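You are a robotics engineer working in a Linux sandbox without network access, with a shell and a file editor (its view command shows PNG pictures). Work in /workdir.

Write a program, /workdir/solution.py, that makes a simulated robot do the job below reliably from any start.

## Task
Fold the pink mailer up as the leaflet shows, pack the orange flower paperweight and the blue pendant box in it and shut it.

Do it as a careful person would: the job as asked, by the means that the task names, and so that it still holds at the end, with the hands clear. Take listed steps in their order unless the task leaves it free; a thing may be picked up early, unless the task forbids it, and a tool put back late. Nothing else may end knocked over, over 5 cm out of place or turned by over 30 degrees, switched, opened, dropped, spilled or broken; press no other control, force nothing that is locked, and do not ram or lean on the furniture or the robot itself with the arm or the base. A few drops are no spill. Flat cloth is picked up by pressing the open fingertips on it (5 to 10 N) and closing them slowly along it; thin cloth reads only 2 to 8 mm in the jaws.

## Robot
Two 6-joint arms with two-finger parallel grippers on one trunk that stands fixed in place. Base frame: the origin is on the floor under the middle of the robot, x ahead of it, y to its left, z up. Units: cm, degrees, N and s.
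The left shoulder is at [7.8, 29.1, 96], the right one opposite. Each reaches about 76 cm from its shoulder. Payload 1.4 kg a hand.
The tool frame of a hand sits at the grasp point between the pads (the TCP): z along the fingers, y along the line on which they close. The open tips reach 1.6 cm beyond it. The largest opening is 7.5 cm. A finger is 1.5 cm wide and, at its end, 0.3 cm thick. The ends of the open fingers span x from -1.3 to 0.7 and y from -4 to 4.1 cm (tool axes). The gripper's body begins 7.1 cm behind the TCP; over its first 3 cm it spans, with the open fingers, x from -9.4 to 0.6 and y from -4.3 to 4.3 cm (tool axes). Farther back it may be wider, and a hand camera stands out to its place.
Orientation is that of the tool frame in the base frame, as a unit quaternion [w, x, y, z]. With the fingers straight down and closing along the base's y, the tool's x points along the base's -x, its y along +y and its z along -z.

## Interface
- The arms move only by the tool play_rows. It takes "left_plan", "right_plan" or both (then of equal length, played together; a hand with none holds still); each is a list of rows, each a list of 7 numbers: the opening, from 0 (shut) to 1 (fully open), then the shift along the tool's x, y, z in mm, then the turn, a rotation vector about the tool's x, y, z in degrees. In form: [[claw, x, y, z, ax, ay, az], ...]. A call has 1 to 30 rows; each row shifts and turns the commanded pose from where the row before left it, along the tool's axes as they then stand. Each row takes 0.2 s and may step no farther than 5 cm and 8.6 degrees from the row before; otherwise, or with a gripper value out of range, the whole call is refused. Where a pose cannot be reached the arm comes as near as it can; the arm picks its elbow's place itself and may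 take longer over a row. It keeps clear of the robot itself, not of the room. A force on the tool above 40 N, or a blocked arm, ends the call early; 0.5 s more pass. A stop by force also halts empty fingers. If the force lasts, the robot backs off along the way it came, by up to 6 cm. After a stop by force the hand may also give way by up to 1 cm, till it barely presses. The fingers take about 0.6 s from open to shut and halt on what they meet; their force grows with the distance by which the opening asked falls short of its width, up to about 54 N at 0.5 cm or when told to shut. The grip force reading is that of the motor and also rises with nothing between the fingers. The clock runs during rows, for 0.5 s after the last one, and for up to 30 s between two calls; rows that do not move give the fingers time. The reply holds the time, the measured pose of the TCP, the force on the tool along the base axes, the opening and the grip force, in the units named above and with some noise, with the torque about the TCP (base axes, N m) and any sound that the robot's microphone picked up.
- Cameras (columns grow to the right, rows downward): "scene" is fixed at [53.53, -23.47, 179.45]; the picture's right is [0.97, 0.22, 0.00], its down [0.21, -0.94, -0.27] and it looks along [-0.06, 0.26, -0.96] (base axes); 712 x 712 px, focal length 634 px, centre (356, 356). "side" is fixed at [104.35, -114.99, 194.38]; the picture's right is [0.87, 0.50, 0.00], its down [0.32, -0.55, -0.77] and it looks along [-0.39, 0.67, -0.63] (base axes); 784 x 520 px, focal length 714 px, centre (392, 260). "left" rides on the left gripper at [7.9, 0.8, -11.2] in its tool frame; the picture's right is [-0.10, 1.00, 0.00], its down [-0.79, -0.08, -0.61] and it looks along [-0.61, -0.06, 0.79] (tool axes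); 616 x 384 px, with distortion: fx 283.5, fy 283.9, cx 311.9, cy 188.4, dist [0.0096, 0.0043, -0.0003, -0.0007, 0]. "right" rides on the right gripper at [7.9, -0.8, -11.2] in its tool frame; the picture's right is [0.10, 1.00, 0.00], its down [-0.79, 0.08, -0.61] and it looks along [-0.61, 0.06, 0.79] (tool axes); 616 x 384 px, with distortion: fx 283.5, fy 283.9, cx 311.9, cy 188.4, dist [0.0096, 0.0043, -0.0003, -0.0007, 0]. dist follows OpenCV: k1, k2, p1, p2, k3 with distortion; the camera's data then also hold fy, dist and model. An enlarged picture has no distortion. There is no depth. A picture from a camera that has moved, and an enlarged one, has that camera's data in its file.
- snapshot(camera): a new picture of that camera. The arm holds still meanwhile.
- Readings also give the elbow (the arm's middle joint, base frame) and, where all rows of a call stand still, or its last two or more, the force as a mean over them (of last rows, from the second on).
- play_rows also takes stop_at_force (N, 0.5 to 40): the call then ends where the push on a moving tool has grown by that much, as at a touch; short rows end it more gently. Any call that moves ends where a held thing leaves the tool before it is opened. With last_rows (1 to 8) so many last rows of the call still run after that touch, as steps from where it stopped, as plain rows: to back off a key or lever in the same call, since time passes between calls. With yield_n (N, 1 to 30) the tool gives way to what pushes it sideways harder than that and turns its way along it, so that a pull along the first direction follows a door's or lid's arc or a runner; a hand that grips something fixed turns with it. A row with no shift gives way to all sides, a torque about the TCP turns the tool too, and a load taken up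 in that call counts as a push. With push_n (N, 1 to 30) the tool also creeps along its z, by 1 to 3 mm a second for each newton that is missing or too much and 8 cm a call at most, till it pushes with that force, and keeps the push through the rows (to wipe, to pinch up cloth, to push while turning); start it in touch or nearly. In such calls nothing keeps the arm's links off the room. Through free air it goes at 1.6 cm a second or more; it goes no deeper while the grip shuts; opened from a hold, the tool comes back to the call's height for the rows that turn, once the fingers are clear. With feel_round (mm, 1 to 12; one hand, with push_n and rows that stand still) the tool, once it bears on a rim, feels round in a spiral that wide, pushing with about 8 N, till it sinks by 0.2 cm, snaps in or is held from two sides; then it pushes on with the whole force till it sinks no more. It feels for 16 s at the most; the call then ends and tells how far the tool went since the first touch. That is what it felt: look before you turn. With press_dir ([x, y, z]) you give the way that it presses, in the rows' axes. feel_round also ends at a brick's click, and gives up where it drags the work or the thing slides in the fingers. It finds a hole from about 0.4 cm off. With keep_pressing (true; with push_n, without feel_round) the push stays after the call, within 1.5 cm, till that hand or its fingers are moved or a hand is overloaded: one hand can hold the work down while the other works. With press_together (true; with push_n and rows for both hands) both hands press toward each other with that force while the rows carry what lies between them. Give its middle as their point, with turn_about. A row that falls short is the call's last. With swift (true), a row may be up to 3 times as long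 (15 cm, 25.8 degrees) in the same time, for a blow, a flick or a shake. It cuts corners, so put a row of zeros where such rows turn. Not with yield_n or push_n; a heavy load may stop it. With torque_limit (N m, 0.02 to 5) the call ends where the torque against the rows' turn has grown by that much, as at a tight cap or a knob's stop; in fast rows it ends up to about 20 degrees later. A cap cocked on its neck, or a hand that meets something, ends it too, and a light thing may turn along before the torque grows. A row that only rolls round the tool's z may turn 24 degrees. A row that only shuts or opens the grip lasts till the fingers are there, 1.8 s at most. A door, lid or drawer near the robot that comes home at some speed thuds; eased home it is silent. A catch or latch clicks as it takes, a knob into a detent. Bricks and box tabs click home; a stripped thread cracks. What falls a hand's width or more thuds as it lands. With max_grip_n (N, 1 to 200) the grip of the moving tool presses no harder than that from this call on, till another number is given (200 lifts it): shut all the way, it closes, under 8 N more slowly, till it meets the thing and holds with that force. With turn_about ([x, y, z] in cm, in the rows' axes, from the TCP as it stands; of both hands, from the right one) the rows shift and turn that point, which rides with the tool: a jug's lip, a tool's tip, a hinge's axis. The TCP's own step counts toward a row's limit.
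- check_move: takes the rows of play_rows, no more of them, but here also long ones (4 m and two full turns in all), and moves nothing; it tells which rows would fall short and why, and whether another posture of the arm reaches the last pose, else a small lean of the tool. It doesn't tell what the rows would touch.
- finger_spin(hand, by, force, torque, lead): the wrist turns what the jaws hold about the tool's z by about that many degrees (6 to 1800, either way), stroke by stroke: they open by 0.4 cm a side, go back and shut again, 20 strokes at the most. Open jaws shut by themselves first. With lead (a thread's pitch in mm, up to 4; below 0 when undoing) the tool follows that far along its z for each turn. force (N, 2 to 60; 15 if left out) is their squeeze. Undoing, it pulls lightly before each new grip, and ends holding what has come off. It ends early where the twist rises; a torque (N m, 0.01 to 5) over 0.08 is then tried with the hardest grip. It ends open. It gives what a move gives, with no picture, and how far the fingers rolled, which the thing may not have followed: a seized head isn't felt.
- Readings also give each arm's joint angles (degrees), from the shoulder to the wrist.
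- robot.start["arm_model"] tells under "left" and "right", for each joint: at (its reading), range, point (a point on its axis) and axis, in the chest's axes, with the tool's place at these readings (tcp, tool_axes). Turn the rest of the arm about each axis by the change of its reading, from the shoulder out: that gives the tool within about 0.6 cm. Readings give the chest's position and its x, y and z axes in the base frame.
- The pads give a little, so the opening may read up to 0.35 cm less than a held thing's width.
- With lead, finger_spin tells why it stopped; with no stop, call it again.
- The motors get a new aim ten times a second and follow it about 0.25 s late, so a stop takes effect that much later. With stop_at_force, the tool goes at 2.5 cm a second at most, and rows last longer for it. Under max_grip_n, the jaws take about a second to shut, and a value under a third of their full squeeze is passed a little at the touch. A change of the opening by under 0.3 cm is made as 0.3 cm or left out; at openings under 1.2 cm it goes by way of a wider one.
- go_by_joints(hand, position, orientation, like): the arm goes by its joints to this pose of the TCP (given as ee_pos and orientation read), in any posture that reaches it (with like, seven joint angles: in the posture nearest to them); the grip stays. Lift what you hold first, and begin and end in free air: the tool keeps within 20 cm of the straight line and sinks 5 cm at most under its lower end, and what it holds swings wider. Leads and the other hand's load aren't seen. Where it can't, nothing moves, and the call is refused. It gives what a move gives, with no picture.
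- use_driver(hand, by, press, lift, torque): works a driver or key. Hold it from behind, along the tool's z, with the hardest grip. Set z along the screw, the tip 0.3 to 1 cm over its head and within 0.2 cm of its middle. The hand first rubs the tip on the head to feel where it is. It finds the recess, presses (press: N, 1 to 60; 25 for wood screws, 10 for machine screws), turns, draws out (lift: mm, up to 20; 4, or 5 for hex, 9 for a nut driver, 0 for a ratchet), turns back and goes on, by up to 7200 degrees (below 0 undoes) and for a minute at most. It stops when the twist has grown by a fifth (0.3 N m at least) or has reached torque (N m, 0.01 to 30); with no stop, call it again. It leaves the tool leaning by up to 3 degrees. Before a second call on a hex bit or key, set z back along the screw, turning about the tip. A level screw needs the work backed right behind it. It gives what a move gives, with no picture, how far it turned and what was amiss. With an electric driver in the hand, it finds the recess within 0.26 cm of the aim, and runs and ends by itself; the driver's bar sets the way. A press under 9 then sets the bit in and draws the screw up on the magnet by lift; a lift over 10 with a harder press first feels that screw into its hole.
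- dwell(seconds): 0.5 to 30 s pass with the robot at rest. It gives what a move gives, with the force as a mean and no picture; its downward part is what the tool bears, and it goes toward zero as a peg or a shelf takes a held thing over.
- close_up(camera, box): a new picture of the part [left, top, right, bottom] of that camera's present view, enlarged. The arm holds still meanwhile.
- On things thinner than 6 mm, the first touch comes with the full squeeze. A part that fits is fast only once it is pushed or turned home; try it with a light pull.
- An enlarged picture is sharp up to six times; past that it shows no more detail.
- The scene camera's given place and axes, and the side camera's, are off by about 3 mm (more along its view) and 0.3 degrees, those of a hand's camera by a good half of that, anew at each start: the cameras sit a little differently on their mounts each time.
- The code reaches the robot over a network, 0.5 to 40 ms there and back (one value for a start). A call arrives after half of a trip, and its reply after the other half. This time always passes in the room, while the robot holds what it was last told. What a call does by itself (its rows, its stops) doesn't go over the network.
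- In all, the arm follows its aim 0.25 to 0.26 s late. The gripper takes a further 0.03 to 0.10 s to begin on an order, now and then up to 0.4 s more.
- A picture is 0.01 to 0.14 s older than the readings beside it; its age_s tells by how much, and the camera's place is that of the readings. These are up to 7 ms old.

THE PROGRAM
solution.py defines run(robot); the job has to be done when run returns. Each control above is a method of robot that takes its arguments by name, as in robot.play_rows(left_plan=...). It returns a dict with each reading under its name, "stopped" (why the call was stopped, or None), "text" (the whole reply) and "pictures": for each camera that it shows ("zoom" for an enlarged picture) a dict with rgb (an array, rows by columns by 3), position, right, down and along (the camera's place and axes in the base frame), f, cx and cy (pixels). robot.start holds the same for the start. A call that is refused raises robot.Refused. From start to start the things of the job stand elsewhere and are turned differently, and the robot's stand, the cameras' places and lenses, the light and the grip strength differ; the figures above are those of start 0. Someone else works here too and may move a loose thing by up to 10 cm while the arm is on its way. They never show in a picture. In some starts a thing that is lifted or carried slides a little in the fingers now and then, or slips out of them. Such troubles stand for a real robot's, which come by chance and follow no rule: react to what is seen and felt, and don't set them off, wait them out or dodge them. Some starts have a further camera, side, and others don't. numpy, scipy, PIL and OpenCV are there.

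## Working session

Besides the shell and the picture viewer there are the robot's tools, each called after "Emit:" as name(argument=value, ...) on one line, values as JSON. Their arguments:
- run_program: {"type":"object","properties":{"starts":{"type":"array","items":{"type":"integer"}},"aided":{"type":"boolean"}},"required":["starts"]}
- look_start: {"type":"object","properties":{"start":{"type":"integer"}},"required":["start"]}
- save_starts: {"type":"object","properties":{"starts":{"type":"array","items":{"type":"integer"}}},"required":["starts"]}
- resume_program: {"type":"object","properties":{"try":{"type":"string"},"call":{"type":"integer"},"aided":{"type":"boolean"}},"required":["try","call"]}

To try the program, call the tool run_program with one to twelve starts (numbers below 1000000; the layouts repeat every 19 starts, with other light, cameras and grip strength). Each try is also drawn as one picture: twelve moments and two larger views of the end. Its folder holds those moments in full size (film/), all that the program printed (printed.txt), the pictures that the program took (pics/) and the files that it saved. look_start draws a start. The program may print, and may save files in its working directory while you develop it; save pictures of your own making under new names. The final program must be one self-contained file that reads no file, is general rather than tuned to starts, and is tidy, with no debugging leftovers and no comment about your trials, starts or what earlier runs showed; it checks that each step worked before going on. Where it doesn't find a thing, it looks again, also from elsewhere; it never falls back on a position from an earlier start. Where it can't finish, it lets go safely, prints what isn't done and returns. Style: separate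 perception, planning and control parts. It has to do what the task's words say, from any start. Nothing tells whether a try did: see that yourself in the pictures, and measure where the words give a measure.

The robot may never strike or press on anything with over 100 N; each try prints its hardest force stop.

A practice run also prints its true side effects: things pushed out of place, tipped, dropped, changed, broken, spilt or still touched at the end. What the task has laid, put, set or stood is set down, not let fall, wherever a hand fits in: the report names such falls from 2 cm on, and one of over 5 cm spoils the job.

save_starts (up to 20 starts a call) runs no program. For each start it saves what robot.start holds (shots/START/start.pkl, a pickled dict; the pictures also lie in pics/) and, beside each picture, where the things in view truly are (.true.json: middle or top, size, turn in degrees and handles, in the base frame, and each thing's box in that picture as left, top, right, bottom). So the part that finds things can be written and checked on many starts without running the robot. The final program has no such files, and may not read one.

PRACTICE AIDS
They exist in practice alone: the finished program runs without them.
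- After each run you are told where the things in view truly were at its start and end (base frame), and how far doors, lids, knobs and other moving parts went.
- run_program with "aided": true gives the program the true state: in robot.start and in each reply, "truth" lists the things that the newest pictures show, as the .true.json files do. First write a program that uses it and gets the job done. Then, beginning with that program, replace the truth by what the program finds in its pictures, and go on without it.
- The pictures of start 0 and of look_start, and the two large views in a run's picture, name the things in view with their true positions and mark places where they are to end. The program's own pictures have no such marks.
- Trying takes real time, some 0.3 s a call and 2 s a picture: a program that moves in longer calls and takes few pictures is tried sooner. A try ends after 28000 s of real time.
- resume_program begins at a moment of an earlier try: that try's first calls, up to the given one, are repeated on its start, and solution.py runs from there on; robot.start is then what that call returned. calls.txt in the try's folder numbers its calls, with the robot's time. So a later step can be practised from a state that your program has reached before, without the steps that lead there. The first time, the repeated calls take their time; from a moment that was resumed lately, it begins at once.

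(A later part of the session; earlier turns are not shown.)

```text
truly, at the end (base frame, cm): pink mailer middle [41.9, 11.5, 74.1], turned -88.0 degrees; orange flower paperweight middle [44.7, 8.0, 75.4], turned -6.0 degrees; pink mailer inside top [42.3, 11.5, 74.3], turned -88.0 degrees; blue pendant box middle [42.4, 14.6, 75.3], turned -89.0 degrees; pink mailer left wall top middle [41.7, 20.0, 79.5], turned to 80.6 degrees (shut 90.0, open 0.0); pink mailer left front ear middle [38.7, 19.9, 76.7], turned to 89.4 degrees (shut 90.0, open 0.0); pink mailer left outer wall middle [41.6, 20.3, 76.8], turned to 89.5 degrees (shut 90.0, open 0.0); pink mailer left lid wing middle [41.7, 19.2, 77.3], turned to 90.1 degrees (shut 90.0, open 0.0); pink mailer left inner wall middle [41.7, 19.6, 77.0], turned to 98.5 degrees (shut 90.0, open 0.0); pink mailer left back ear middle [44.5, 20.1, 76.6], turned to 89.5 degrees (shut 90.0, open 0.0); pink mailer lid middle [42.0, 11.5, 79.2], turned to 91.3 degrees (shut 90.0, open 0.0); pink mailer front wall middle [36.8, 11.3, 76.8], turned to 89.3 degrees (shut 90.0, open 0.0); pink mailer tuck flap middle [37.1, 11.3, 76.7], turned to 88.2 degrees (shut 90.0, open 0.0); purple gift board middle [49.3, -18.5, 74.5], turned -81.0 degrees; pink mailer back wall middle [47.0, 11.7, 76.8], turned to 91.2 degrees (shut 90.0, open 0.0); pink mailer right wall top middle [42.2, 3.0, 79.5], turned to 81.1 degrees (shut 90.0, open 0.0)
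truly, parts that move: pink mailer front wall turns from 90 (shut) to 0 (open) degrees: 0 at the start, 0 to 158.6 on the way, 89.3 at the end; pink mailer left front ear turns from 90 (shut) to 0 (open) degrees: -0 at the start, -71.1 to 153.3 on the way, 89.4 at the end; pink mailer right front ear turns from 90 (shut) to 0 (open) degrees: -0 at the start, -71.1 to 151.2 on the way, 89.4 at the end; pink mailer left outer wall turns from 90 (shut) to 0 (open) degrees: -0 at the start, -0.3 to 90.5 on the way, 89.5 at the end; pink mailer right outer wall turns from 90 (shut) to 0 (open) degrees: -0 at the start, -0.1 to 90.7 on the way, 89.5 at the end; pink mailer left wall top turns from 90 (shut) to 0 (open) degrees: -0 at the start, -0.1 to 93.2 on the way, 80.6 at the end; pink mailer right wall top turns from 90 (shut) to 0 (open) degrees: -0 at the start, -0.1 to 97 on the way, 81.1 at the end; pink mailer back wall turns from 90 (shut) to 0 (open) degrees: -0 at the start, -0 to 91.5 on the way, 91.2 at the end
=98 LLW=90 | err [-0.15 -0.13 -0.51] 
MARK 600  stage 7 t 0 real 1889
STEP fold in the right lid wing call 600
  plan right 16
   in_place [-0.02  0.03  0.06] 0.91 77
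LOOK [ 41.93  11.99 -85.18] FW=91 BW=91 L=-3 TF=1 RFE=92 RBE=88 ROW=91 RWT=80 RIW=100 RLW=93 LFE=92 LBE=90 LOW=88 LWT=80 LIW=100 LLW=90 cpu 3.6
TRUE [ 42.   12.1 -85. ] FW=91 BW=90 RFE=89 RBE=89 ROW=90 RWT=81 RIW=98 RLW=92 LFE=89 LBE=89 LOW=90 LWT=81 LIW=98 LLW=90 | err [-0.07 -0.11 -0.18] 
MARK 625  stage 7 t 0 real 1990
STAGE tuck the lid in
STEP bend the tuck flap call 625
  plan right 20
   in_place [-0.    0.01 -0.18] 0.91 116
LOOK [ 42.14  12.08 -86.04] FW=91 BW=90 L=-3 TF=46 RFE=92 RBE=88 ROW=91 RWT=80 RIW=100 RLW=93 LFE=92 LBE=90 LOW=88 LWT=80 LIW=100 LLW=90 cpu 6.6
TRUE [ 42.3  12.2 -86. ] FW=91 BW=89 L=-1 TF=45 RFE=89 RBE=89 ROW=90 RWT=81 RIW=98 RLW=92 LFE=89 LBE=89 LOW=90 LWT=80 LIW=99 LLW=90 | err [-0.16 -0.12 -0.04] 
MARK 648  stage 8 t 0 real 2101
STEP fold in the tuck flap call 648
  plan left 4
   in_place [ 0.    0.01 -0.04] 0.87 45
TEXT 667 ['stopped in row 1 (left hand): the held thing left the tool; the commanded pose is now the measured one']
LOOK [ 41.22  11.99 -87.12] FW=91 BW=91 TF=72 RFE=92 RBE=88 ROW=91 RWT=80 RIW=100 RLW=93 LFE=92 LBE=90 LOW=88 LWT=80 LIW=100 LLW=90 cpu 3.4
TRUE [ 41.3  12.1 -87. ] FW=90 BW=90 L=1 TF=71 RFE=89 RBE=90 ROW=90 RWT=81 RIW=98 RLW=92 LFE=89 LBE=89 LOW=90 LWT=80 LIW=99 LLW=90 | err [-0.08 -0.11 -0.12] 
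MARK 680  stage 8 t 0 real 2179
STEP tip the lid call 680
  plan left 8
   in_place [-0.05 -0.01 -0.05] 0.89 51
TEXT 695 ['stopped in row 2 (left hand): the held thing left the tool; the commanded pose is now the measured one']
LOOK [ 40.87  11.33 -87.79] FW=91 BW=91 L=31 TF=78 RFE=92 RBE=88 ROW=91 RWT=80 RIW=100 RLW=95 LFE=92 LBE=90 LOW=88 LWT=80 LIW=100 LLW=91 cpu 6.2
TRUE [ 41.   11.4 -88. ] FW=91 BW=91 L=31 TF=78 RFE=90 RBE=89 ROW=90 RWT=81 RIW=98 RLW=92 LFE=90 LBE=90 LOW=90 LWT=81 LIW=98 LLW=90 | err [-0.13 -0.07  0.21] RLW=4
MARK 704  stage 8 t 0 real 2251
STEP shut the lid call 704
  plan left 0
   in_place [ 0.   -0.   -0.03] 0.90 79
LOOK [ 41.85  11.48 -88.21] FW=89 BW=92 L=90 TF=122 RFE=80 RBE=88 ROW=90 RWT=80 RIW=100 RLW=66 LFE=92 LBE=89 LOW=89 LWT=80 LIW=100 LLW=75 cpu 13.0
TRUE [ 41.9  11.5 -88. ] FW=89 BW=91 L=91 TF=88 RFE=89 RBE=89 ROW=90 RWT=81 RIW=98 RLW=92 LFE=89 LBE=90 LOW=90 LWT=81 LIW=98 LLW=90 | err [-0.05 -0.02 -0.21] TF=33 RFE=-9 RLW=-26 LLW=-15
MARK 730  stage 8 t 0 real 2340

start 118: the program ran to its end; ended at 1297 s after 684 calls; force stops 0; side effects: none; picture: runs/107_start118/film.png
truly, at the start (base frame, cm): pink mailer middle [33.0, 10.8, 74.1], turned -62.0 degrees; orange flower paperweight middle [59.1, -12.7, 76.2], turned 30.0 degrees; pink mailer inside top [33.3, 11.0, 74.3], turned -62.0 degrees; blue pendant box middle [53.8, -3.6, 76.1], turned 35.0 degrees; pink mailer right inner wall middle [41.0, -4.6, 74.1], turned to -0.0 degrees (shut 90.0, open 0.0); pink mailer right wall top middle [39.7, -2.1, 74.1], turned to -0.0 degrees (shut 90.0, open 0.0); pink mailer right front ear middle [31.2, -2.3, 74.1], turned to -0.0 degrees (shut 90.0, open 0.0); pink mailer left outer wall middle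 [27.7, 21.0, 74.1], turned to -0.0 degrees (shut 90.0, open 0.0); pink mailer right outer wall middle [38.3, 0.6, 74.1], turned to -0.0 degrees (shut 90.0, open 0.0); pink mailer left wall top middle [26.3, 23.6, 74.1], turned to -0.0 degrees (shut 90.0, open 0.0); pink mailer left front ear middle [21.2, 16.8, 74.1], turned to -0.0 degrees (shut 90.0, open 0.0); pink mailer left back ear middle [34.8, 23.8, 74.1], turned to 0.0 degrees (shut 90.0, open 0.0); pink mailer front wall middle [26.1, 7.2, 74.1], turned to 0.0 degrees (shut 90.0, open 0.0); pink mailer left inner wall middle [25.0, 26.2, 74.1], turned to -0.0 degrees (shut 90.0, open 0.0); pink mailer back wall middle [39.9, 14.4, 74.1], turned to -0.0 degrees (shut 90.0, open 0.0); purple gift board middle [56.1, -7.5, 74.5], turned 30.0 degrees
truly, at the end (base frame, cm): pink mailer middle [36.3, 33.2, 74.1], turned 149.0 degrees; orange flower paperweight middle [30.1, 33.7, 75.4], turned -65.0 degrees; pink mailer inside top [36.1, 32.9, 74.3], turned 149.0 degrees; blue pendant box middle [36.1, 31.6, 75.3], turned -31.0 degrees; pink mailer tuck flap middle [34.0, 29.4, 91.7], turned to -0.4 degrees (shut 90.0, open 0.0); pink mailer right lid wing middle [25.6, 34.1, 84.5], turned to 0.3 degrees (shut 90.0, open 0.0); pink mailer lid middle [33.8, 29.1, 84.4], turned to 1.4 degrees (shut 90.0, open 0.0); pink mailer left lid wing middle [42.0, 24.1, 84.5], turned to 0.0 degrees (shut 90.0, open 0.0); pink mailer right wall top middle [29.0, 37.6, 79.5], turned to 82.5 degrees (shut 90.0, open 0.0); pink mailer right inner wall middle [29.3, 37.4, 77.0], turned to 96.7 degrees (shut 90.0, open 0.0); pink mailer right back ear middle [27.5, 35.2, 76.6], turned to 89.5 degrees (shut 90.0, open 0.0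); pink mailer right outer wall middle [28.7, 37.8, 76.8], turned to 89.5 degrees (shut 90.0, open 0.0); pink mailer back wall middle [33.6, 28.8, 76.8], turned to 91.3 degrees (shut 90.0, open 0.0); pink mailer right front ear middle [30.5, 40.1, 76.7], turned to 89.4 degrees (shut 90.0, open 0.0); pink mailer left wall top middle [43.6, 28.8, 79.5], turned to 80.2 degrees (shut 90.0, open 0.0); pink mailer front wall middle [39.0, 37.6, 76.8], turned to 89.4 degrees (shut 90.0, open 0.0)
truly, parts that move: pink mailer right inner wall turns from 90 (shut) to 0 (open) degrees: -0 at the start, -0 to 105.4 on the way, 96.7 at the end; pink mailer right wall top turns from 90 (shut) to 0 (open) degrees: -0 at the start, -0.2 to 98.5 on the way, 82.5 at the end; pink mailer right front ear turns from 90 (shut) to 0 (open) degrees: -0 at the start, -29.2 to 168 on the way, 89.4 at the end; pink mailer left outer wall turns from 90 (shut) to 0 (open) degrees: -0 at the start, -0.2 to 90.5 on the way, 89.5 at the end; pink mailer right outer wall turns from 90 (shut) to 0 (open) degrees: -0 at the start, -0.4 to 90.8 on the way, 89.5 at the end; pink mailer left wall top turns from 90 (shut) to 0 (open) degrees: -0 at the start, -0.1 to 90.3 on the way, 80.2 at the end; pink mailer left front ear turns from 90 (shut) to 0 (open) degrees: -0 at the start, -29.2 to 156.1 on the way, 89.4 at the end; pink mailer left back ear turns from 90 (shut) to 0 (open) degrees: 0 at the start, -0.2 to 153.4 on the way, 89.5 at the end
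de call 432
   find_place [ 41  23 -82] cpu 0.7
  move to [ 41  23 -82]
   plan_move (array([ 41.,  23., -82.]), 'left', np.float64(0.1), [array([-3.  , -5.24,  3.3 ])]) cpu 2.8
   in_place [ 0.   -0.    0.01] 0.94 314
LOOK [ 40.98  23.05 -82.36] FW=88 BW=41 L=-1 RFE=101 RBE=89 ROW=-1 RWT=1 RIW=20 LFE=91 LBE=92 LIW=26 cpu 1.9
TRUE [ 40.2  23.2 -82. ] FW=88 BW=41 L=-1 RFE=100 RBE=88 RIW=20 LFE=90 LBE=91 LIW=21 | err [ 0.78 -0.15 -0.36] LIW=5
MARK 445  stage 5 t 0 real 1474
  plan right 20
   in_place [-0.01 -0.01  0.01] 0.94 285
TEXT 493 ['stopped in row 1 (right hand): the held thing left the tool; the commanded pose is now the measured one']
TEXT 504 ['heard: click']
LOOK [ 40.29  21.86 -80.77] FW=89 BW=90 L=-1 TF=1 RFE=92 RBE=89 ROW=91 RWT=80 RIW=100 LFE=91 LBE=92 LIW=26 cpu 11.1
TRUE [ 39.5  22.1 -80. ] FW=89 BW=90 L=-1 RFE=89 RBE=89 ROW=90 RWT=80 RIW=99 LFE=90 LBE=91 LIW=21 | err [ 0.79 -0.24 -0.77] LIW=5
MARK 517  stage 5 t 0 real 1729
STEP roll in the left side call 517
  plan left 25
   in_place [ 0.   -0.   -0.01] 0.93 147
TEXT 573 ['heard: click']
LOOK [ 40.03  21.76 -80.38] FW=90 BW=89 RFE=92 RBE=89 ROW=90 RWT=80 RIW=100 LFE=91 LBE=92 LOW=91 LWT=80 LIW=100 cpu 5.4
TRUE [ 39.3  21.9 -80. ] FW=89 BW=89 L=-1 RFE=89 RBE=89 ROW=90 RWT=82 RIW=98 LFE=89 LBE=89 LOW=90 LWT=80 LIW=99 | err [ 0.73 -0.14 -0.38] 
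MARK 584  stage 5 t 0 real 1939
STAGE pack the paperweight and the pendant box
  plan right 17
LOOK [ 39.74  21.02 -77.91] FW=90 BW=89 RFE=92 RBE=89 ROW=90 RWT=80 RIW=100 LFE=91 LBE=92 LOW=90 LWT=80 LIW=100 cpu 1.6
TRUE [ 39.   21.2 -78. ] FW=89 BW=90 L=-1 RFE=89 RBE=89 ROW=90 RWT=82 RIW=97 LFE=89 LBE=89 LOW=90 LWT=80 LIW=99 | err [ 0.74 -0.18  0.09] 
MARK 606  stage 6 t 0 real 1983
  plan left 33
LOOK [ 39.74  21.01 -77.9 ] FW=90 BW=88 RFE=92 RBE=89 ROW=90 RWT=80 RIW=100 LFE=91 LBE=92 LOW=90 LWT=80 LIW=100 cpu 1.6
TRUE [ 39.   21.2 -78. ] FW=89 BW=90 L=-1 RFE=89 RBE=89 ROW=90 RWT=82 RIW=97 LFE=89 LBE=89 LOW=90 LWT=80 LIW=99 | err [ 0.74 -0.19  0.1 ] 
MARK 628  stage 6 t 0 real 2023
  plan left 18
LOOK [29.26 37.97 18.51] FW=64 BW=86 L=-1 RFE=16 RBE=91 ROW=100 RWT=80 RIW=100 LFE=112 LBE=68 LOW=45 LIW=-11 LLW=20 cpu 14.6
TRUE [  27.9   28.3 -147. ] FW=89 BW=90 L=-1 RFE=89 RBE=89 ROW=90 RWT=82 RIW=97 LFE=89 LBE=89 LOW=89 LWT=80 LIW=99 | err [  1.36   9.67 165.51] FW=-25 BW=-3 RFE=-73 ROW=10 LFE=23 LBE=-21 LOW=-44 LWT=-80 LIW=-110 LLW=20
MARK 652  stage 6 t 0 real 2108
STUCK the blue pendant box isn't to be seen

start 119: the program ran to its end; ended at 1486 s after 790 calls; force stops 0; side effects: none; picture: runs/107_start119/film.png
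truly, at the start (base frame, cm): pink mailer middle [34.5, 20.2, 74.2], turned -128.0 degrees; orange flower paperweight middle [35.7, -9.7, 76.2], turned -130.0 degrees; pink mailer inside top [34.8, 19.9, 74.3], turned -128.0 degrees; blue pendant box middle [43.7, -16.5, 76.1], turned -125.0 degrees; pink mailer front wall middle [28.3, 24.9, 74.2], turned to -0.0 degrees (shut 90.0, open 0.0); pink mailer left front ear middle [35.0, 33.4, 74.2], turned to -0.0 degrees (shut 90.0, open 0.0); pink mailer left outer wall middle [41.5, 29.3, 74.2], turned to 0.0 degrees (shut 90.0, open 0.0); pink mailer right front ear middle [21.9, 16.4, 74.2], turned to -0.0 degrees (shut 90.0, open 0.0); pink mailer back wall middle [40.7, 15.4, 74.2], turned to 0.0 degrees (shut 90.0, open 0.0); pink mailer right outer wall middle [27.5, 11.1, 74.2], turned to -0.0 degrees (shut 90.0, open 0.0); pink mailer left wall top middle [43.3, 31.7, 74.2], turned to 0.0 degrees (shut 90.0, open 0.0); pink mailer left back ear middle [47.1, 24.0, 74.1], turned to 0.0 degrees (shut 90.0, open 0.0); pink mailer right wall top middle [25.7, 8.7, 74.2], turned to -0.0 degrees (shut 90.0, open 0.0); pink mailer left inner wall middle [45.1, 34.0, 74.2], turned to 0.0 degrees (shut 90.0, open 0.0); pink mailer right back ear middle [34.0, 7.0, 74.2], turned to -0.0 degrees (shut 90.0, open 0.0); pink mailer right inner wall middle [23.9, 6.4, 74.2], turned to -0.0 degrees (shut 90.0, open 0.0)
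truly, at the end (base frame, cm): pink mailer middle [39.0, 11.1, 74.1], turned -83.0 degrees; orange flower paperweight middle [39.6, 8.4, 75.4], turned -55.0 degrees; pink mailer inside top [39.4, 11.2, 74.3], turned -83.0 degrees; blue pendant box middle [38.3, 15.1, 75.3], turned -84.0 degrees; pink mailer left wall top middle [37.9, 19.6, 79.5], turned to 80.3 degrees (shut 90.0, open 0.0); pink mailer left front ear middle [35.0, 19.2, 76.7], turned to 89.4 degrees (shut 90.0, open 0.0); pink mailer left outer wall middle [37.9, 19.9, 76.8], turned to 89.5 degrees (shut 90.0, open 0.0); pink mailer left lid wing middle [38.1, 18.7, 77.3], turned to 90.7 degrees (shut 90.0, open 0.0); pink mailer left inner wall middle [38.0, 19.2, 77.0], turned to 98.8 degrees (shut 90.0, open 0.0); pink mailer left back ear middle [40.8, 19.9, 76.6], turned to 89.5 degrees (shut 90.0, open 0.0); pink mailer lid middle [39.1, 11.1, 79.2], turned to 91.3 degrees (shut 90.0, open 0.0); pink mailer front wall middle [33.9, 10.5, 76.8], turned to 89.3 degrees (shut 90.0, open 0.0); pink mailer tuck flap middle [34.2, 10.5, 76.7], turned to 88.2 degrees (shut 90.0, open 0.0); purple gift board middle [40.3, -13.6, 74.5], turned -130.0 degrees; pink mailer back wall middle [44.1, 11.8, 76.8], turned to 91.2 degrees (shut 90.0, open 0.0); pink mailer right wall top middle [40.1, 2.7, 79.5], turned to 80.3 degrees (shut 90.0, open 0.0)
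truly, parts that move: pink mailer front wall turns from 90 (shut) to 0 (open) degrees: -0 at the start, -0 to 157.9 on the way, 89.3 at the end; pink mailer left front ear turns from 90 (shut) to 0 (open) degrees: -0 at the start, -69 to 157.8 on the way, 89.4 at the end; pink mailer left outer wall turns from 90 (shut) to 0 (open) degrees: 0 at the start, -0.1 to 90.5 on the way, 89.5 at the end; pink mailer right front ear turns from 90 (shut) to 0 (open) degrees: -0 at the start, -69 to 155.3 on the way, 89.4 at the end; pink mailer back wall turns from 90 (shut) to 0 (open) degrees: 0 at the start, -0.1 to 91.4 on the way, 91.2 at the end; pink mailer right outer wall turns from 90 (shut) to 0 (open) degrees: -0 at the start, -0.1 to 90.6 on the way, 89.6 at the end; pink mailer left wall top turns from 90 (shut) to 0 (open) degrees: 0 at the start, 0 to 94.2 on the way, 80.3 at the end; pink mailer left back ear turns from 90 (shut) to 0 (open) degrees: 0 at the start, 0 to 150.4 on the way, 89.5 at the end
 0.94 120
LOOK [ 37.89  11.66 -81.39] FW=91 BW=92 L=-2 RFE=92 RBE=89 ROW=90 RWT=80 RIW=100 RLW=63 LFE=92 LBE=90 LOW=90 LWT=80 LIW=100 LLW=91 cpu 1.4
TRUE [ 37.4  11.7 -81. ] FW=91 BW=90 RFE=90 RBE=89 ROW=90 RWT=80 RIW=99 RLW=63 LFE=90 LBE=89 LOW=90 LWT=80 LIW=99 LLW=91 | err [ 0.49 -0.04 -0.39] 
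MARK 670  stage 7 t 0 real 2187
STEP fold in the right lid wing call 670
  plan right 14
   in_place [-0.01  0.02  0.02] 0.92 82
LOOK [ 38.15  11.8  -81.17] FW=91 BW=92 L=-1 RFE=92 RBE=89 ROW=90 RWT=80 RIW=100 RLW=92 LFE=92 LBE=90 LOW=90 LWT=80 LIW=100 LLW=91 cpu 1.6
TRUE [ 37.7  11.8 -81. ] FW=90 BW=90 RFE=90 RBE=89 ROW=90 RWT=80 RIW=99 RLW=91 LFE=90 LBE=90 LOW=90 LWT=80 LIW=99 LLW=91 | err [ 0.45  0.   -0.17] 
MARK 695  stage 7 t 0 real 2294
STAGE tuck the lid in
STEP bend the tuck flap call 695
  plan right 24
   in_place [-0.    0.02  0.07] 0.92 85
LOOK [ 38.14  11.83 -80.89] FW=91 BW=91 L=-3 TF=50 RFE=92 RBE=89 ROW=90 RWT=80 RIW=100 RLW=92 LFE=92 LBE=90 LOW=90 LWT=80 LIW=100 LLW=92 cpu 2.5
TRUE [ 37.7  11.8 -81. ] FW=90 BW=89 L=-1 TF=50 RFE=89 RBE=89 ROW=90 RWT=80 RIW=99 RLW=91 LFE=89 LBE=89 LOW=90 LWT=80 LIW=99 LLW=91 | err [0.44 0.03 0.11] 
MARK 718  stage 8 t 0 real 2411
STEP fold in the tuck flap call 718
  plan left 1
   in_place [-0.01  0.01  0.05] 0.95 200
LOOK [ 38.55  11.81 -81.06] FW=91 BW=92 L=-2 TF=84 RFE=92 RBE=89 ROW=90 RWT=80 RIW=100 RLW=92 LFE=92 LBE=90 LOW=90 LWT=80 LIW=100 LLW=91 cpu 3.1
TRUE [ 38.1  11.8 -81. ] FW=90 BW=90 TF=82 RFE=89 RBE=89 ROW=90 RWT=80 RIW=99 RLW=91 LFE=90 LBE=89 LOW=90 LWT=80 LIW=99 LLW=91 | err [ 0.45  0.01 -0.06] 
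MARK 744  stage 8 t 0 real 2471
STEP tip the lid call 744
  plan left 9
   in_place [0.   0.03 0.08] 0.91 143
LOOK [ 38.49  11.03 -81.17] FW=91 BW=92 L=32 TF=84 RFE=92 RBE=89 ROW=90 RWT=80 RIW=100 RLW=92 LFE=92 LBE=90 LOW=90 LWT=80 LIW=100 LLW=92 cpu 6.1
TRUE [ 38.  11. -81.] FW=90 BW=91 L=33 TF=83 RFE=90 RBE=89 ROW=90 RWT=80 RIW=99 RLW=91 LFE=90 LBE=90 LOW=90 LWT=80 LIW=99 LLW=91 | err [ 0.49  0.03 -0.17] 
MARK 767  stage 8 t 0 real 2542
STEP shut the lid call 767
  plan left 0
   in_place [-0.04  0.04 -0.17] 0.50 5
LOOK [ 39.42  11.13 -82.91] FW=90 BW=92 L=90 TF=88 RFE=92 RBE=89 ROW=90 RWT=80 RIW=100 RLW=74 LFE=108 LBE=90 LOW=90 LWT=80 LIW=100 LLW=76 cpu 13.3
TRUE [ 39.   11.1 -83. ] FW=89 BW=91 L=91 TF=88 RFE=89 RBE=89 ROW=90 RWT=80 RIW=99 RLW=91 LFE=89 LBE=90 LOW=90 LWT=80 LIW=99 LLW=91 | err [0.42 0.03 0.09] RLW=-17 LFE=19 LLW=-15
MARK 790  stage 8 t 0 real 2639

start 120: the program ran to its end; ended at 1929 s after 981 calls; force stops 0; side effects: none; picture: runs/107_start120/film.png
truly, at the start (base frame, cm): pink mailer middle [38.7, 16.0, 74.1], turned -102.0 degrees; orange flower paperweight middle [47.7, -12.2, 76.2], turned 88.0 degrees; pink mailer inside top [39.1, 15.9, 74.3], turned -102.0 degrees; blue pendant box middle [37.2, -11.9, 76.1], turned 93.0 degrees; pink mailer left front ear middle [33.6, 28.1, 74.1], turned to -0.0 degrees (shut 90.0, open 0.0); pink mailer left inner wall middle [42.5, 32.9, 74.1], turned to -0.0 degrees (shut 90.0, open 0.0); pink mailer left wall top middle [41.9, 30.1, 74.1], turned to -0.0 degrees (shut 90.0, open 0.0); pink mailer left outer wall middle [41.2, 27.2, 74.1], turned to -0.0 degrees (shut 90.0, open 0.0); pink mailer front wall middle [31.1, 17.6, 74.1], turned to 0.0 degrees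 (shut 90.0, open 0.0); pink mailer left back ear middle [48.5, 24.8, 74.1], turned to 0.0 degrees (shut 90.0, open 0.0); purple gift board middle [41.7, -12.0, 74.5], turned 88.0 degrees
truly, at the end (base frame, cm): pink mailer middle [34.9, 10.2, 81.5], turned -67.0 degrees; orange flower paperweight middle [38.3, 8.3, 75.4], turned 92.0 degrees; pink mailer inside top [34.7, 10.1, 81.1], turned -67.0 degrees; blue pendant box middle [37.6, 15.0, 75.3], turned 114.0 degrees; pink mailer left front ear middle [35.0, 19.5, 81.5], turned to 89.4 degrees (shut 90.0, open 0.0); pink mailer left outer wall middle [33.0, 19.0, 79.5], turned to 89.5 degrees (shut 90.0, open 0.0); pink mailer left inner wall middle [33.3, 18.4, 79.4], turned to 92.2 degrees (shut 90.0, open 0.0); pink mailer left wall top middle [34.8, 19.4, 77.5], turned to 87.0 degrees (shut 90.0, open 0.0); pink mailer left back ear middle [31.1, 17.8, 77.7], turned to 89.4 degrees (shut 90.0, open 0.0); pink mailer front wall middle [40.0, 12.4, 82.9], turned to 90.7 degrees (shut 90.0, open 0.0); pink mailer left lid wing middle [36.3, 19.2, 76.1], turned to 91.1 degrees (shut 90.0, open 0.0); pink mailer back wall middle [33.0, 9.4, 76.1], turned to 91.1 degrees (shut 90.0, open 0.0); pink mailer tuck flap middle [44.5, 14.3, 76.3], turned to 71.8 degrees (shut 90.0, open 0.0); pink mailer lid middle [39.2, 12.1, 74.1], turned to 47.2 degrees (shut 90.0, open 0.0); purple gift board middle [41.7, -12.0, 74.5], turned 88.0 degrees; pink mailer right front ear middle [41.7, 3.9, 81.5], turned to 89.5 degrees (shut 90.0, open 0.0)
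truly, parts that move: pink mailer left front ear turns from 90 (shut) to 0 (open) degrees: -0 at the start, -69.3 to 152 on the way, 89.4 at the end; pink mailer left inner wall turns from 90 (shut) to 0 (open) degrees: -0 at the start, -0.1 to 108.2 on the way, 92.2 at the end; pink mailer left wall top turns from 90 (shut) to 0 (open) degrees: -0 at the start, -0 to 92.5 on the way, 87 at the end; pink mailer left outer wall turns from 90 (shut) to 0 (open) degrees: -0 at the start, -0.8 to 90.6 on the way, 89.5 at the end; pink mailer front wall turns from 90 (shut) to 0 (open) degrees: 0 at the start, 0 to 158.6 on the way, 90.7 at the end; pink mailer left back ear turns from 90 (shut) to 0 (open) degrees: 0 at the start, 0 to 153.4 on the way, 89.4 at the end; pink mailer back wall turns from 90 (shut) to 0 (open) degrees: -0 at the start, -0.2 to 91.5 on the way, 91.1 at the end; pink mailer right front ear turns from 90 (shut) to 0 (open) degrees: -0 at the start, -71.2 to 163.1 on the way, 89.5 at the end
er isn't where it was
LOOK [ 47.42  13.78 -67.48] FW=29 BW=91 L=54 TF=66 RFE=88 RBE=120 ROW=118 RWT=80 RIW=100 RLW=104 LFE=32 LBE=92 LOW=105 LWT=80 LIW=100 LLW=60 cpu 13.7
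TRUE [ 40.4  11.7 -68. ] FW=91 BW=91 L=36 TF=76 RFE=90 RBE=89 ROW=90 RWT=82 RIW=97 RLW=90 LFE=89 LBE=89 LOW=90 LWT=84 LIW=95 LLW=91 | err [7.02 2.08 0.52] FW=-62 L=18 TF=-10 RBE=31 ROW=29 RLW=14 LFE=-57 LOW=16 LWT=-4 LIW=5 LLW=-31
MARK 881  stage 8 t 0 real 2936
STEP tip the lid again call 881
  plan left 3
   in_place [-0.02  0.04 -0.27] 0.37 150
Trying to tip the lid again: the mailer isn't where it was
LOOK [ 47.4   13.77 -67.48] FW=29 BW=91 L=54 TF=65 RFE=88 RBE=120 ROW=118 RWT=80 RIW=100 RLW=104 LFE=32 LBE=92 LOW=105 LWT=80 LIW=100 LLW=60 cpu 14.0
TRUE [ 40.4  11.7 -68. ] FW=91 BW=91 L=36 TF=76 RFE=90 RBE=89 ROW=90 RWT=82 RIW=97 RLW=90 LFE=89 LBE=89 LOW=90 LWT=84 LIW=95 LLW=91 | err [7.   2.07 0.52] FW=-61 L=18 TF=-11 RBE=31 ROW=28 RLW=14 LFE=-57 LOW=16 LWT=-4 LIW=5 LLW=-31
MARK 893  stage 8 t 0 real 2967
STEP tip the lid again call 893
  plan left 3
LOOK [ 48.43  13.72 -70.31] FW=35 BW=95 L=67 TF=64 RFE=88 RBE=120 ROW=117 RWT=80 RIW=100 RLW=117 LFE=32 LBE=116 LOW=105 LWT=80 LIW=100 LLW=58 cpu 14.6
TRUE [ 42.1  12.2 -70. ] FW=91 BW=91 L=46 TF=76 RFE=90 RBE=90 ROW=90 RWT=82 RIW=97 RLW=90 LFE=89 LBE=89 LOW=90 LWT=84 LIW=95 LLW=91 | err [ 6.33  1.52 -0.31] FW=-55 BW=4 L=21 TF=-12 RBE=30 ROW=28 RLW=27 LFE=-58 LBE=27 LOW=15 LWT=-4 LIW=5 LLW=-33
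MARK 917  stage 8 t 0 real 3029
STEP shut the lid call 917
  plan left 0
LOOK [ 44.91  12.8  -70.67] FW=37 BW=93 L=74 TF=105 RFE=88 RBE=120 ROW=117 RWT=80 RIW=100 RLW=120 LFE=30 LBE=116 LOW=106 LWT=80 LIW=100 LLW=104 cpu 22.1
TRUE [ 38.8  11.4 -71. ] FW=91 BW=91 L=46 TF=76 RFE=90 RBE=90 ROW=90 RWT=87 RIW=92 RLW=90 LFE=89 LBE=89 LOW=90 LWT=87 LIW=92 LLW=91 | err [6.11 1.4  0.33] FW=-54 L=28 TF=29 RBE=30 ROW=27 RWT=-7 RIW=8 RLW=30 LFE=-59 LBE=27 LOW=16 LWT=-7 LIW=8 LLW=13
MARK 949  stage 8 t 0 real 3133
STEP shut the lid call 949
  plan left 0
LOOK [ 40.65  11.89 -67.  ] FW=39 BW=88 L=87 TF=18 RFE=88 RBE=116 ROW=117 RWT=80 RIW=100 RLW=116 LFE=32 LBE=116 LOW=106 LWT=80 LIW=100 LLW=55 cpu 14.5
TRUE [ 34.9  10.2 -67. ] FW=91 BW=91 L=47 TF=72 RFE=90 RBE=89 ROW=90 RWT=87 RIW=92 RLW=90 LFE=89 LBE=89 LOW=90 LWT=87 LIW=92 LLW=91 | err [ 5.75  1.69 -0.  ] FW=-51 BW=-3 L=40 TF=-54 RBE=27 ROW=27 RWT=-7 RIW=8 RLW=26 LFE=-58 LBE=27 LOW=16 LWT=-7 LIW=8 LLW=-36
MARK 981  stage 8 t 0 real 3227
STUCK the tuck flap sticks out

start 121: the program ran to its end; ended at 1595 s after 830 calls; force stops 0; side effects: none; picture: runs/107_start121/film.png
truly, at the start (base frame, cm): pink mailer middle [48.6, 22.3, 74.2], turned -105.0 degrees; orange flower paperweight middle [45.6, -13.9, 76.2], turned -130.0 degrees; pink mailer inside top [49.0, 22.2, 74.3], turned -105.0 degrees; blue pendant box middle [53.6, -20.6, 76.1], turned -125.0 degrees; pink mailer front wall middle [41.1, 24.3, 74.2], turned to 0.0 degrees (shut 90.0, open 0.0); pink mailer right front ear middle [38.5, 13.9, 74.2], turned to -0.0 degrees (shut 90.0, open 0.0); pink mailer right outer wall middle [45.7, 11.2, 74.2], turned to -0.0 degrees (shut 90.0, open 0.0); pink mailer left front ear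 middle [43.9, 34.6, 74.1], turned to 0.0 degrees (shut 90.0, open 0.0); pink mailer right wall top middle [44.9, 8.3, 74.2], turned to -0.0 degrees (shut 90.0, open 0.0); pink mailer right inner wall middle [44.1, 5.5, 74.2], turned to -0.0 degrees (shut 90.0, open 0.0); pink mailer left outer wall middle [51.6, 33.4, 74.2], turned to 0.0 degrees (shut 90.0, open 0.0); pink mailer back wall middle [56.2, 20.3, 74.2], turned to 0.0 degrees (shut 90.0, open 0.0); pink mailer right back ear middle [53.3, 10.0, 74.2], turned to -0.0 degrees (shut 90.0, open 0.0); pink mailer left wall top middle [52.3, 36.3, 74.2], turned to 0.0 degrees (shut 90.0, open 0.0); pink mailer left inner wall middle [53.1, 39.1, 74.2], turned to 0.0 degrees (shut 90.0, open 0.0); pink mailer left back ear middle [58.8, 30.7, 74.2], turned to 0.0 degrees (shut 90.0, open 0.0)
truly, at the end (base frame, cm): pink mailer middle [43.8, 8.1, 74.1], turned -76.0 degrees; orange flower paperweight middle [44.9, 4.8, 75.4], turned -65.0 degrees; pink mailer inside top [44.2, 8.1, 74.3], turned -76.0 degrees; blue pendant box middle [43.3, 10.5, 75.3], turned -77.0 degrees; pink mailer left wall top middle [41.8, 16.3, 79.5], turned to 80.6 degrees (shut 90.0, open 0.0); pink mailer left front ear middle [38.9, 15.6, 76.7], turned to 89.4 degrees (shut 90.0, open 0.0); pink mailer left outer wall middle [41.7, 16.6, 76.8], turned to 89.5 degrees (shut 90.0, open 0.0); pink mailer left inner wall middle [41.9, 15.9, 77.0], turned to 98.5 degrees (shut 90.0, open 0.0); pink mailer left lid wing middle [42.0, 15.5, 77.3], turned to 91.7 degrees (shut 90.0, open 0.0); pink mailer left back ear middle [44.6, 17.0, 76.6], turned to 89.5 degrees (shut 90.0, open 0.0); pink mailer lid middle [43.9, 8.1, 79.3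], turned to 91.1 degrees (shut 90.0, open 0.0); pink mailer front wall middle [38.8, 6.8, 76.8], turned to 89.3 degrees (shut 90.0, open 0.0); pink mailer tuck flap middle [39.1, 6.9, 76.8], turned to 88.4 degrees (shut 90.0, open 0.0); purple gift board middle [50.2, -17.8, 74.5], turned -130.0 degrees; pink mailer back wall middle [48.8, 9.3, 76.8], turned to 91.2 degrees (shut 90.0, open 0.0); pink mailer right wall top middle [45.9, -0.2, 79.5], turned to 80.4 degrees (shut 90.0, open 0.0)
truly, parts that move: pink mailer front wall turns from 90 (shut) to 0 (open) degrees: 0 at the start, 0 to 140.8 on the way, 89.3 at the end; pink mailer right front ear turns from 90 (shut) to 0 (open) degrees: -0 at the start, -12.8 to 148 on the way, 89.4 at the end; pink mailer right outer wall turns from 90 (shut) to 0 (open) degrees: -0 at the start, -0.1 to 90.6 on the way, 89.6 at the end; pink mailer left front ear turns from 90 (shut) to 0 (open) degrees: 0 at the start, -12.8 to 150.9 on the way, 89.4 at the end; pink mailer right wall top turns from 90 (shut) to 0 (open) degrees: -0 at the start, -0.1 to 92.7 on the way, 80.4 at the end; pink mailer right inner wall turns from 90 (shut) to 0 (open) degrees: -0 at the start, -0 to 110.4 on the way, 98.7 at the end; pink mailer left outer wall turns from 90 (shut) to 0 (open) degrees: 0 at the start, -0.1 to 90.5 on the way, 89.5 at the end; pink mailer back wall turns from 90 (shut) to 0 (open) degrees: 0 at the start, 0 to 91.5 on the way, 91.2 at the end
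ROW=90 RWT=80 RIW=99 RLW=62 LFE=90 LBE=89 LOW=90 LWT=80 LIW=99 LLW=92 | err [-0.09 -0.01 -0.3 ] RBE=-4 LFE=-4
MARK 705  stage 7 t 0 real 2216
STEP fold in the right lid wing call 705
  plan right 14
   in_place [ 0.   -0.   -0.03] 0.92 125
LOOK [ 41.85   8.81 -79.47] FW=92 BW=91 L=-1 RFE=92 RBE=86 ROW=90 RWT=80 RIW=100 RLW=92 LFE=85 LBE=91 LOW=89 LWT=80 LIW=100 LLW=92 cpu 3.3
TRUE [ 41.9   8.8 -79. ] FW=91 BW=90 RFE=90 RBE=89 ROW=90 RWT=80 RIW=99 RLW=91 LFE=90 LBE=89 LOW=90 LWT=80 LIW=99 LLW=92 | err [-0.05  0.01 -0.47] RBE=-4 LFE=-4
MARK 730  stage 7 t 0 real 2316
STAGE tuck the lid in
STEP bend the tuck flap call 730
  plan right 18
   in_place [ 0.   -0.   -0.02] 0.90 100
LOOK [ 41.95   8.91 -79.14] FW=92 BW=91 TF=47 RFE=92 RBE=86 ROW=89 RWT=80 RIW=100 RLW=92 LFE=85 LBE=91 LOW=90 LWT=80 LIW=100 LLW=91 cpu 4.9
TRUE [ 42.1   8.9 -79. ] FW=91 BW=90 L=2 TF=47 RFE=90 RBE=89 ROW=90 RWT=80 RIW=99 RLW=91 LFE=90 LBE=89 LOW=90 LWT=80 LIW=99 LLW=92 | err [-0.15  0.01 -0.14] RBE=-4 LFE=-4
MARK 754  stage 8 t 0 real 2444
STEP fold in the tuck flap call 754
  plan left 2
   in_place [ 0.01  0.04 -0.21] 0.89 80
LOOK [ 42.7    8.64 -74.97] FW=92 BW=91 TF=83 RFE=92 RBE=86 ROW=90 RWT=80 RIW=100 RLW=92 LFE=85 LBE=91 LOW=89 LWT=80 LIW=100 LLW=91 cpu 4.7
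TRUE [ 42.8   8.6 -75. ] FW=91 BW=91 L=1 TF=81 RFE=90 RBE=90 ROW=90 RWT=80 RIW=99 RLW=91 LFE=90 LBE=90 LOW=90 LWT=81 LIW=98 LLW=92 | err [-0.1   0.04  0.03] RBE=-4 LFE=-4
MARK 778  stage 8 t 0 real 2503
STEP tip the lid call 778
  plan left 8
   in_place [ 0.05 -0.05  0.22] 0.81 37
TEXT 794 ['stopped in row 14 (left hand): the held thing left the tool; the commanded pose is now the measured one']
LOOK [ 42.3    7.71 -75.76] FW=92 BW=91 L=33 TF=82 RFE=92 RBE=86 ROW=90 RWT=80 RIW=100 RLW=94 LFE=85 LBE=91 LOW=91 LWT=80 LIW=100 LLW=93 cpu 12.6
TRUE [ 42.4   7.7 -76. ] FW=90 BW=91 L=33 TF=81 RFE=90 RBE=90 ROW=90 RWT=80 RIW=99 RLW=91 LFE=90 LBE=90 LOW=90 LWT=81 LIW=98 LLW=92 | err [-0.1   0.01  0.24] RBE=-4 RLW=3 LFE=-4
MARK 804  stage 8 t 0 real 2585
STEP shut the lid call 804
  plan left 0
   in_place [ 0.01 -0.01 -0.02] 0.94 88
LOOK [ 43.71   8.11 -76.04] FW=90 BW=91 L=91 TF=88 RFE=92 RBE=86 ROW=90 RWT=80 RIW=100 RLW=72 LFE=96 LBE=91 LOW=88 LWT=80 LIW=100 LLW=73 cpu 13.1
TRUE [ 43.8   8.1 -76. ] FW=89 BW=91 L=91 TF=88 RFE=89 RBE=90 ROW=90 RWT=80 RIW=99 RLW=91 LFE=89 LBE=90 LOW=90 LWT=81 LIW=98 LLW=92 | err [-0.09  0.01 -0.04] RBE=-4 RLW=-19 LFE=7 LLW=-19
MARK 830  stage 8 t 0 real 2678

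start 122: the program ran to its end; ended at 1284 s after 673 calls; force stops 0; side effects: none; picture: runs/107_start122/film.png
truly, at the start (base frame, cm): pink mailer middle [32.8, 13.3, 74.1], turned -72.0 degrees; orange flower paperweight middle [60.9, -16.5, 76.2], turned 2.0 degrees; pink mailer inside top [33.2, 13.5, 74.3], turned -72.0 degrees; blue pendant box middle [60.5, -6.0, 76.1], turned 7.0 degrees; pink mailer left outer wall middle [29.4, 24.3, 74.1], turned to -0.0 degrees (shut 90.0, open 0.0); pink mailer front wall middle [25.4, 11.0, 74.1], turned to 0.0 degrees (shut 90.0, open 0.0); pink mailer left front ear middle [22.3, 21.3, 74.1], turned to -0.0 degrees (shut 90.0, open 0.0); pink mailer left wall top middle [28.5, 27.1, 74.1], turned to -0.0 degrees (shut 90.0, open 0.0); pink mailer back wall middle [40.3, 15.7, 74.1], turned to -0.0 degrees (shut 90.0, open 0.0); pink mailer left back ear middle [36.9, 25.9, 74.1], turned to 0.0 degrees (shut 90.0, open 0.0); pink mailer left inner wall middle [27.6, 29.9, 74.1], turned to -0.0 degrees (shut 90.0, open 0.0); pink mailer right front ear middle [28.8, 0.8, 74.1], turned to -0.0 degrees (shut 90.0, open 0.0); pink mailer right outer wall middle [36.3, 2.4, 74.1], turned to -0.0 degrees (shut 90.0, open 0.0); pink mailer left lid wing middle [44.7, 27.2, 74.1], turned to 0.0 degrees (shut 90.0, open 0.0); pink mailer lid middle [47.6, 18.0, 74.1], turned to -0.0 degrees (shut 90.0, open 0.0); pink mailer right back ear middle [43.4, 5.4, 74.1], turned to 0.0 degrees (shut 90.0, open 0.0)
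truly, at the end (base frame, cm): pink mailer middle [59.5, -11.0, 75.2], turned 120.0 degrees; orange flower paperweight middle [59.1, -4.8, 76.5], turned -131.0 degrees; pink mailer inside top [59.2, -11.2, 75.4], turned 120.0 degrees; blue pendant box middle [59.3, -12.1, 76.4], turned 121.0 degrees; pink mailer tuck flap middle [55.7, -13.3, 92.8], turned to 1.3 degrees (shut 90.0, open 0.0); pink mailer lid middle [55.3, -13.4, 85.5], turned to 1.3 degrees (shut 90.0, open 0.0); pink mailer left lid wing middle [60.2, -21.7, 85.6], turned to -0.1 degrees (shut 90.0, open 0.0); pink mailer right lid wing middle [50.5, -5.2, 85.6], turned to -1.3 degrees (shut 90.0, open 0.0); pink mailer back wall middle [55.1, -13.6, 77.9], turned to 91.2 degrees (shut 90.0, open 0.0); mailer leaflet middle [65.0, 33.0, 87.3], turned -32.0 degrees; pink mailer left back ear middle [61.3, -19.8, 77.7], turned to 89.5 degrees (shut 90.0, open 0.0); pink mailer left wall top middle [63.8, -18.4, 80.6], turned to 81.7 degrees (shut 90.0, open 0.0); pink mailer right back ear middle [52.7, -5.1, 77.7], turned to 89.5 degrees (shut 90.0, open 0.0)
truly, parts that move: pink mailer left outer wall turns from 90 (shut) to 0 (open) degrees: -0 at the start, -0.1 to 90.6 on the way, 89.5 at the end; pink mailer front wall turns from 90 (shut) to 0 (open) degrees: 0 at the start, 0 to 158.8 on the way, 89.4 at the end; pink mailer left front ear turns from 90 (shut) to 0 (open) degrees: -0 at the start, -71.7 to 158.9 on the way, 89.4 at the end; pink mailer left wall top turns from 90 (shut) to 0 (open) degrees: -0 at the start, -0.3 to 93.8 on the way, 81.7 at the end; pink mailer back wall turns from 90 (shut) to 0 (open) degrees: -0 at the start, -0.2 to 91.4 on the way, 91.2 at the end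; pink mailer left back ear turns from 90 (shut) to 0 (open) degrees: 0 at the start, 0 to 155.2 on the way, 89.5 at the end; pink mailer left inner wall turns from 90 (shut) to 0 (open) degrees: -0 at the start, -0 to 110.1 on the way, 97.5 at the end; pink mailer right front ear turns from 90 (shut) to 0 (open) degrees: -0 at the start, -71.7 to 146.7 on the way, 89.4 at the end
9] FW=90 BW=89 L=-1 RFE=92 RBE=91 ROW=91 RWT=80 RIW=100 RLW=-1 LFE=84 LBE=88 LOW=89 LWT=80 LIW=100 cpu 11.4
TRUE [ 41.8  11.2 -86. ] FW=89 BW=89 L=-2 RFE=89 RBE=89 ROW=90 RWT=82 RIW=97 RLW=-1 LFE=89 LBE=89 LOW=90 LWT=81 LIW=98 | err [0.53 0.28 0.31] LFE=-5
MARK 526  stage 5 t 0 real 1647
STAGE pack the paperweight and the pendant box
  plan right 9
LOOK [ 42.06  10.96 -83.46] FW=90 BW=89 RFE=96 RBE=91 ROW=91 RWT=80 RIW=100 RLW=-1 LFE=84 LBE=88 LOW=89 LWT=80 LIW=100 cpu 2.6
TRUE [ 41.5  10.6 -84. ] FW=89 BW=89 L=-1 RFE=89 RBE=89 ROW=90 RWT=82 RIW=97 RLW=-1 LFE=89 LBE=89 LOW=90 LWT=81 LIW=98 | err [0.56 0.36 0.54] RFE=7 LFE=-6
MARK 548  stage 6 t 0 real 1687
   find_place [ 43  14 -82] cpu 34.7
  move to [ 43  14 -82]
   plan_move (array([ 43.,  14., -82.]), 'left', np.float64(1.0), [array([-3.  , -5.14,  3.3 ])]) cpu 2.2
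   in_place [-0.01  0.07 -0.13] 0.93 88
LOOK [ 42.8   13.77 -82.38] FW=91 BW=89 RFE=96 RBE=91 ROW=91 RWT=80 RIW=100 RLW=-1 LFE=92 LBE=88 LOW=90 LWT=80 LIW=100 cpu 3.3
TRUE [ 42.3  13.4 -83. ] FW=90 BW=90 L=-1 RFE=89 RBE=89 ROW=90 RWT=82 RIW=97 RLW=-1 LFE=89 LBE=89 LOW=90 LWT=81 LIW=98 | err [0.5  0.37 0.62] RFE=7
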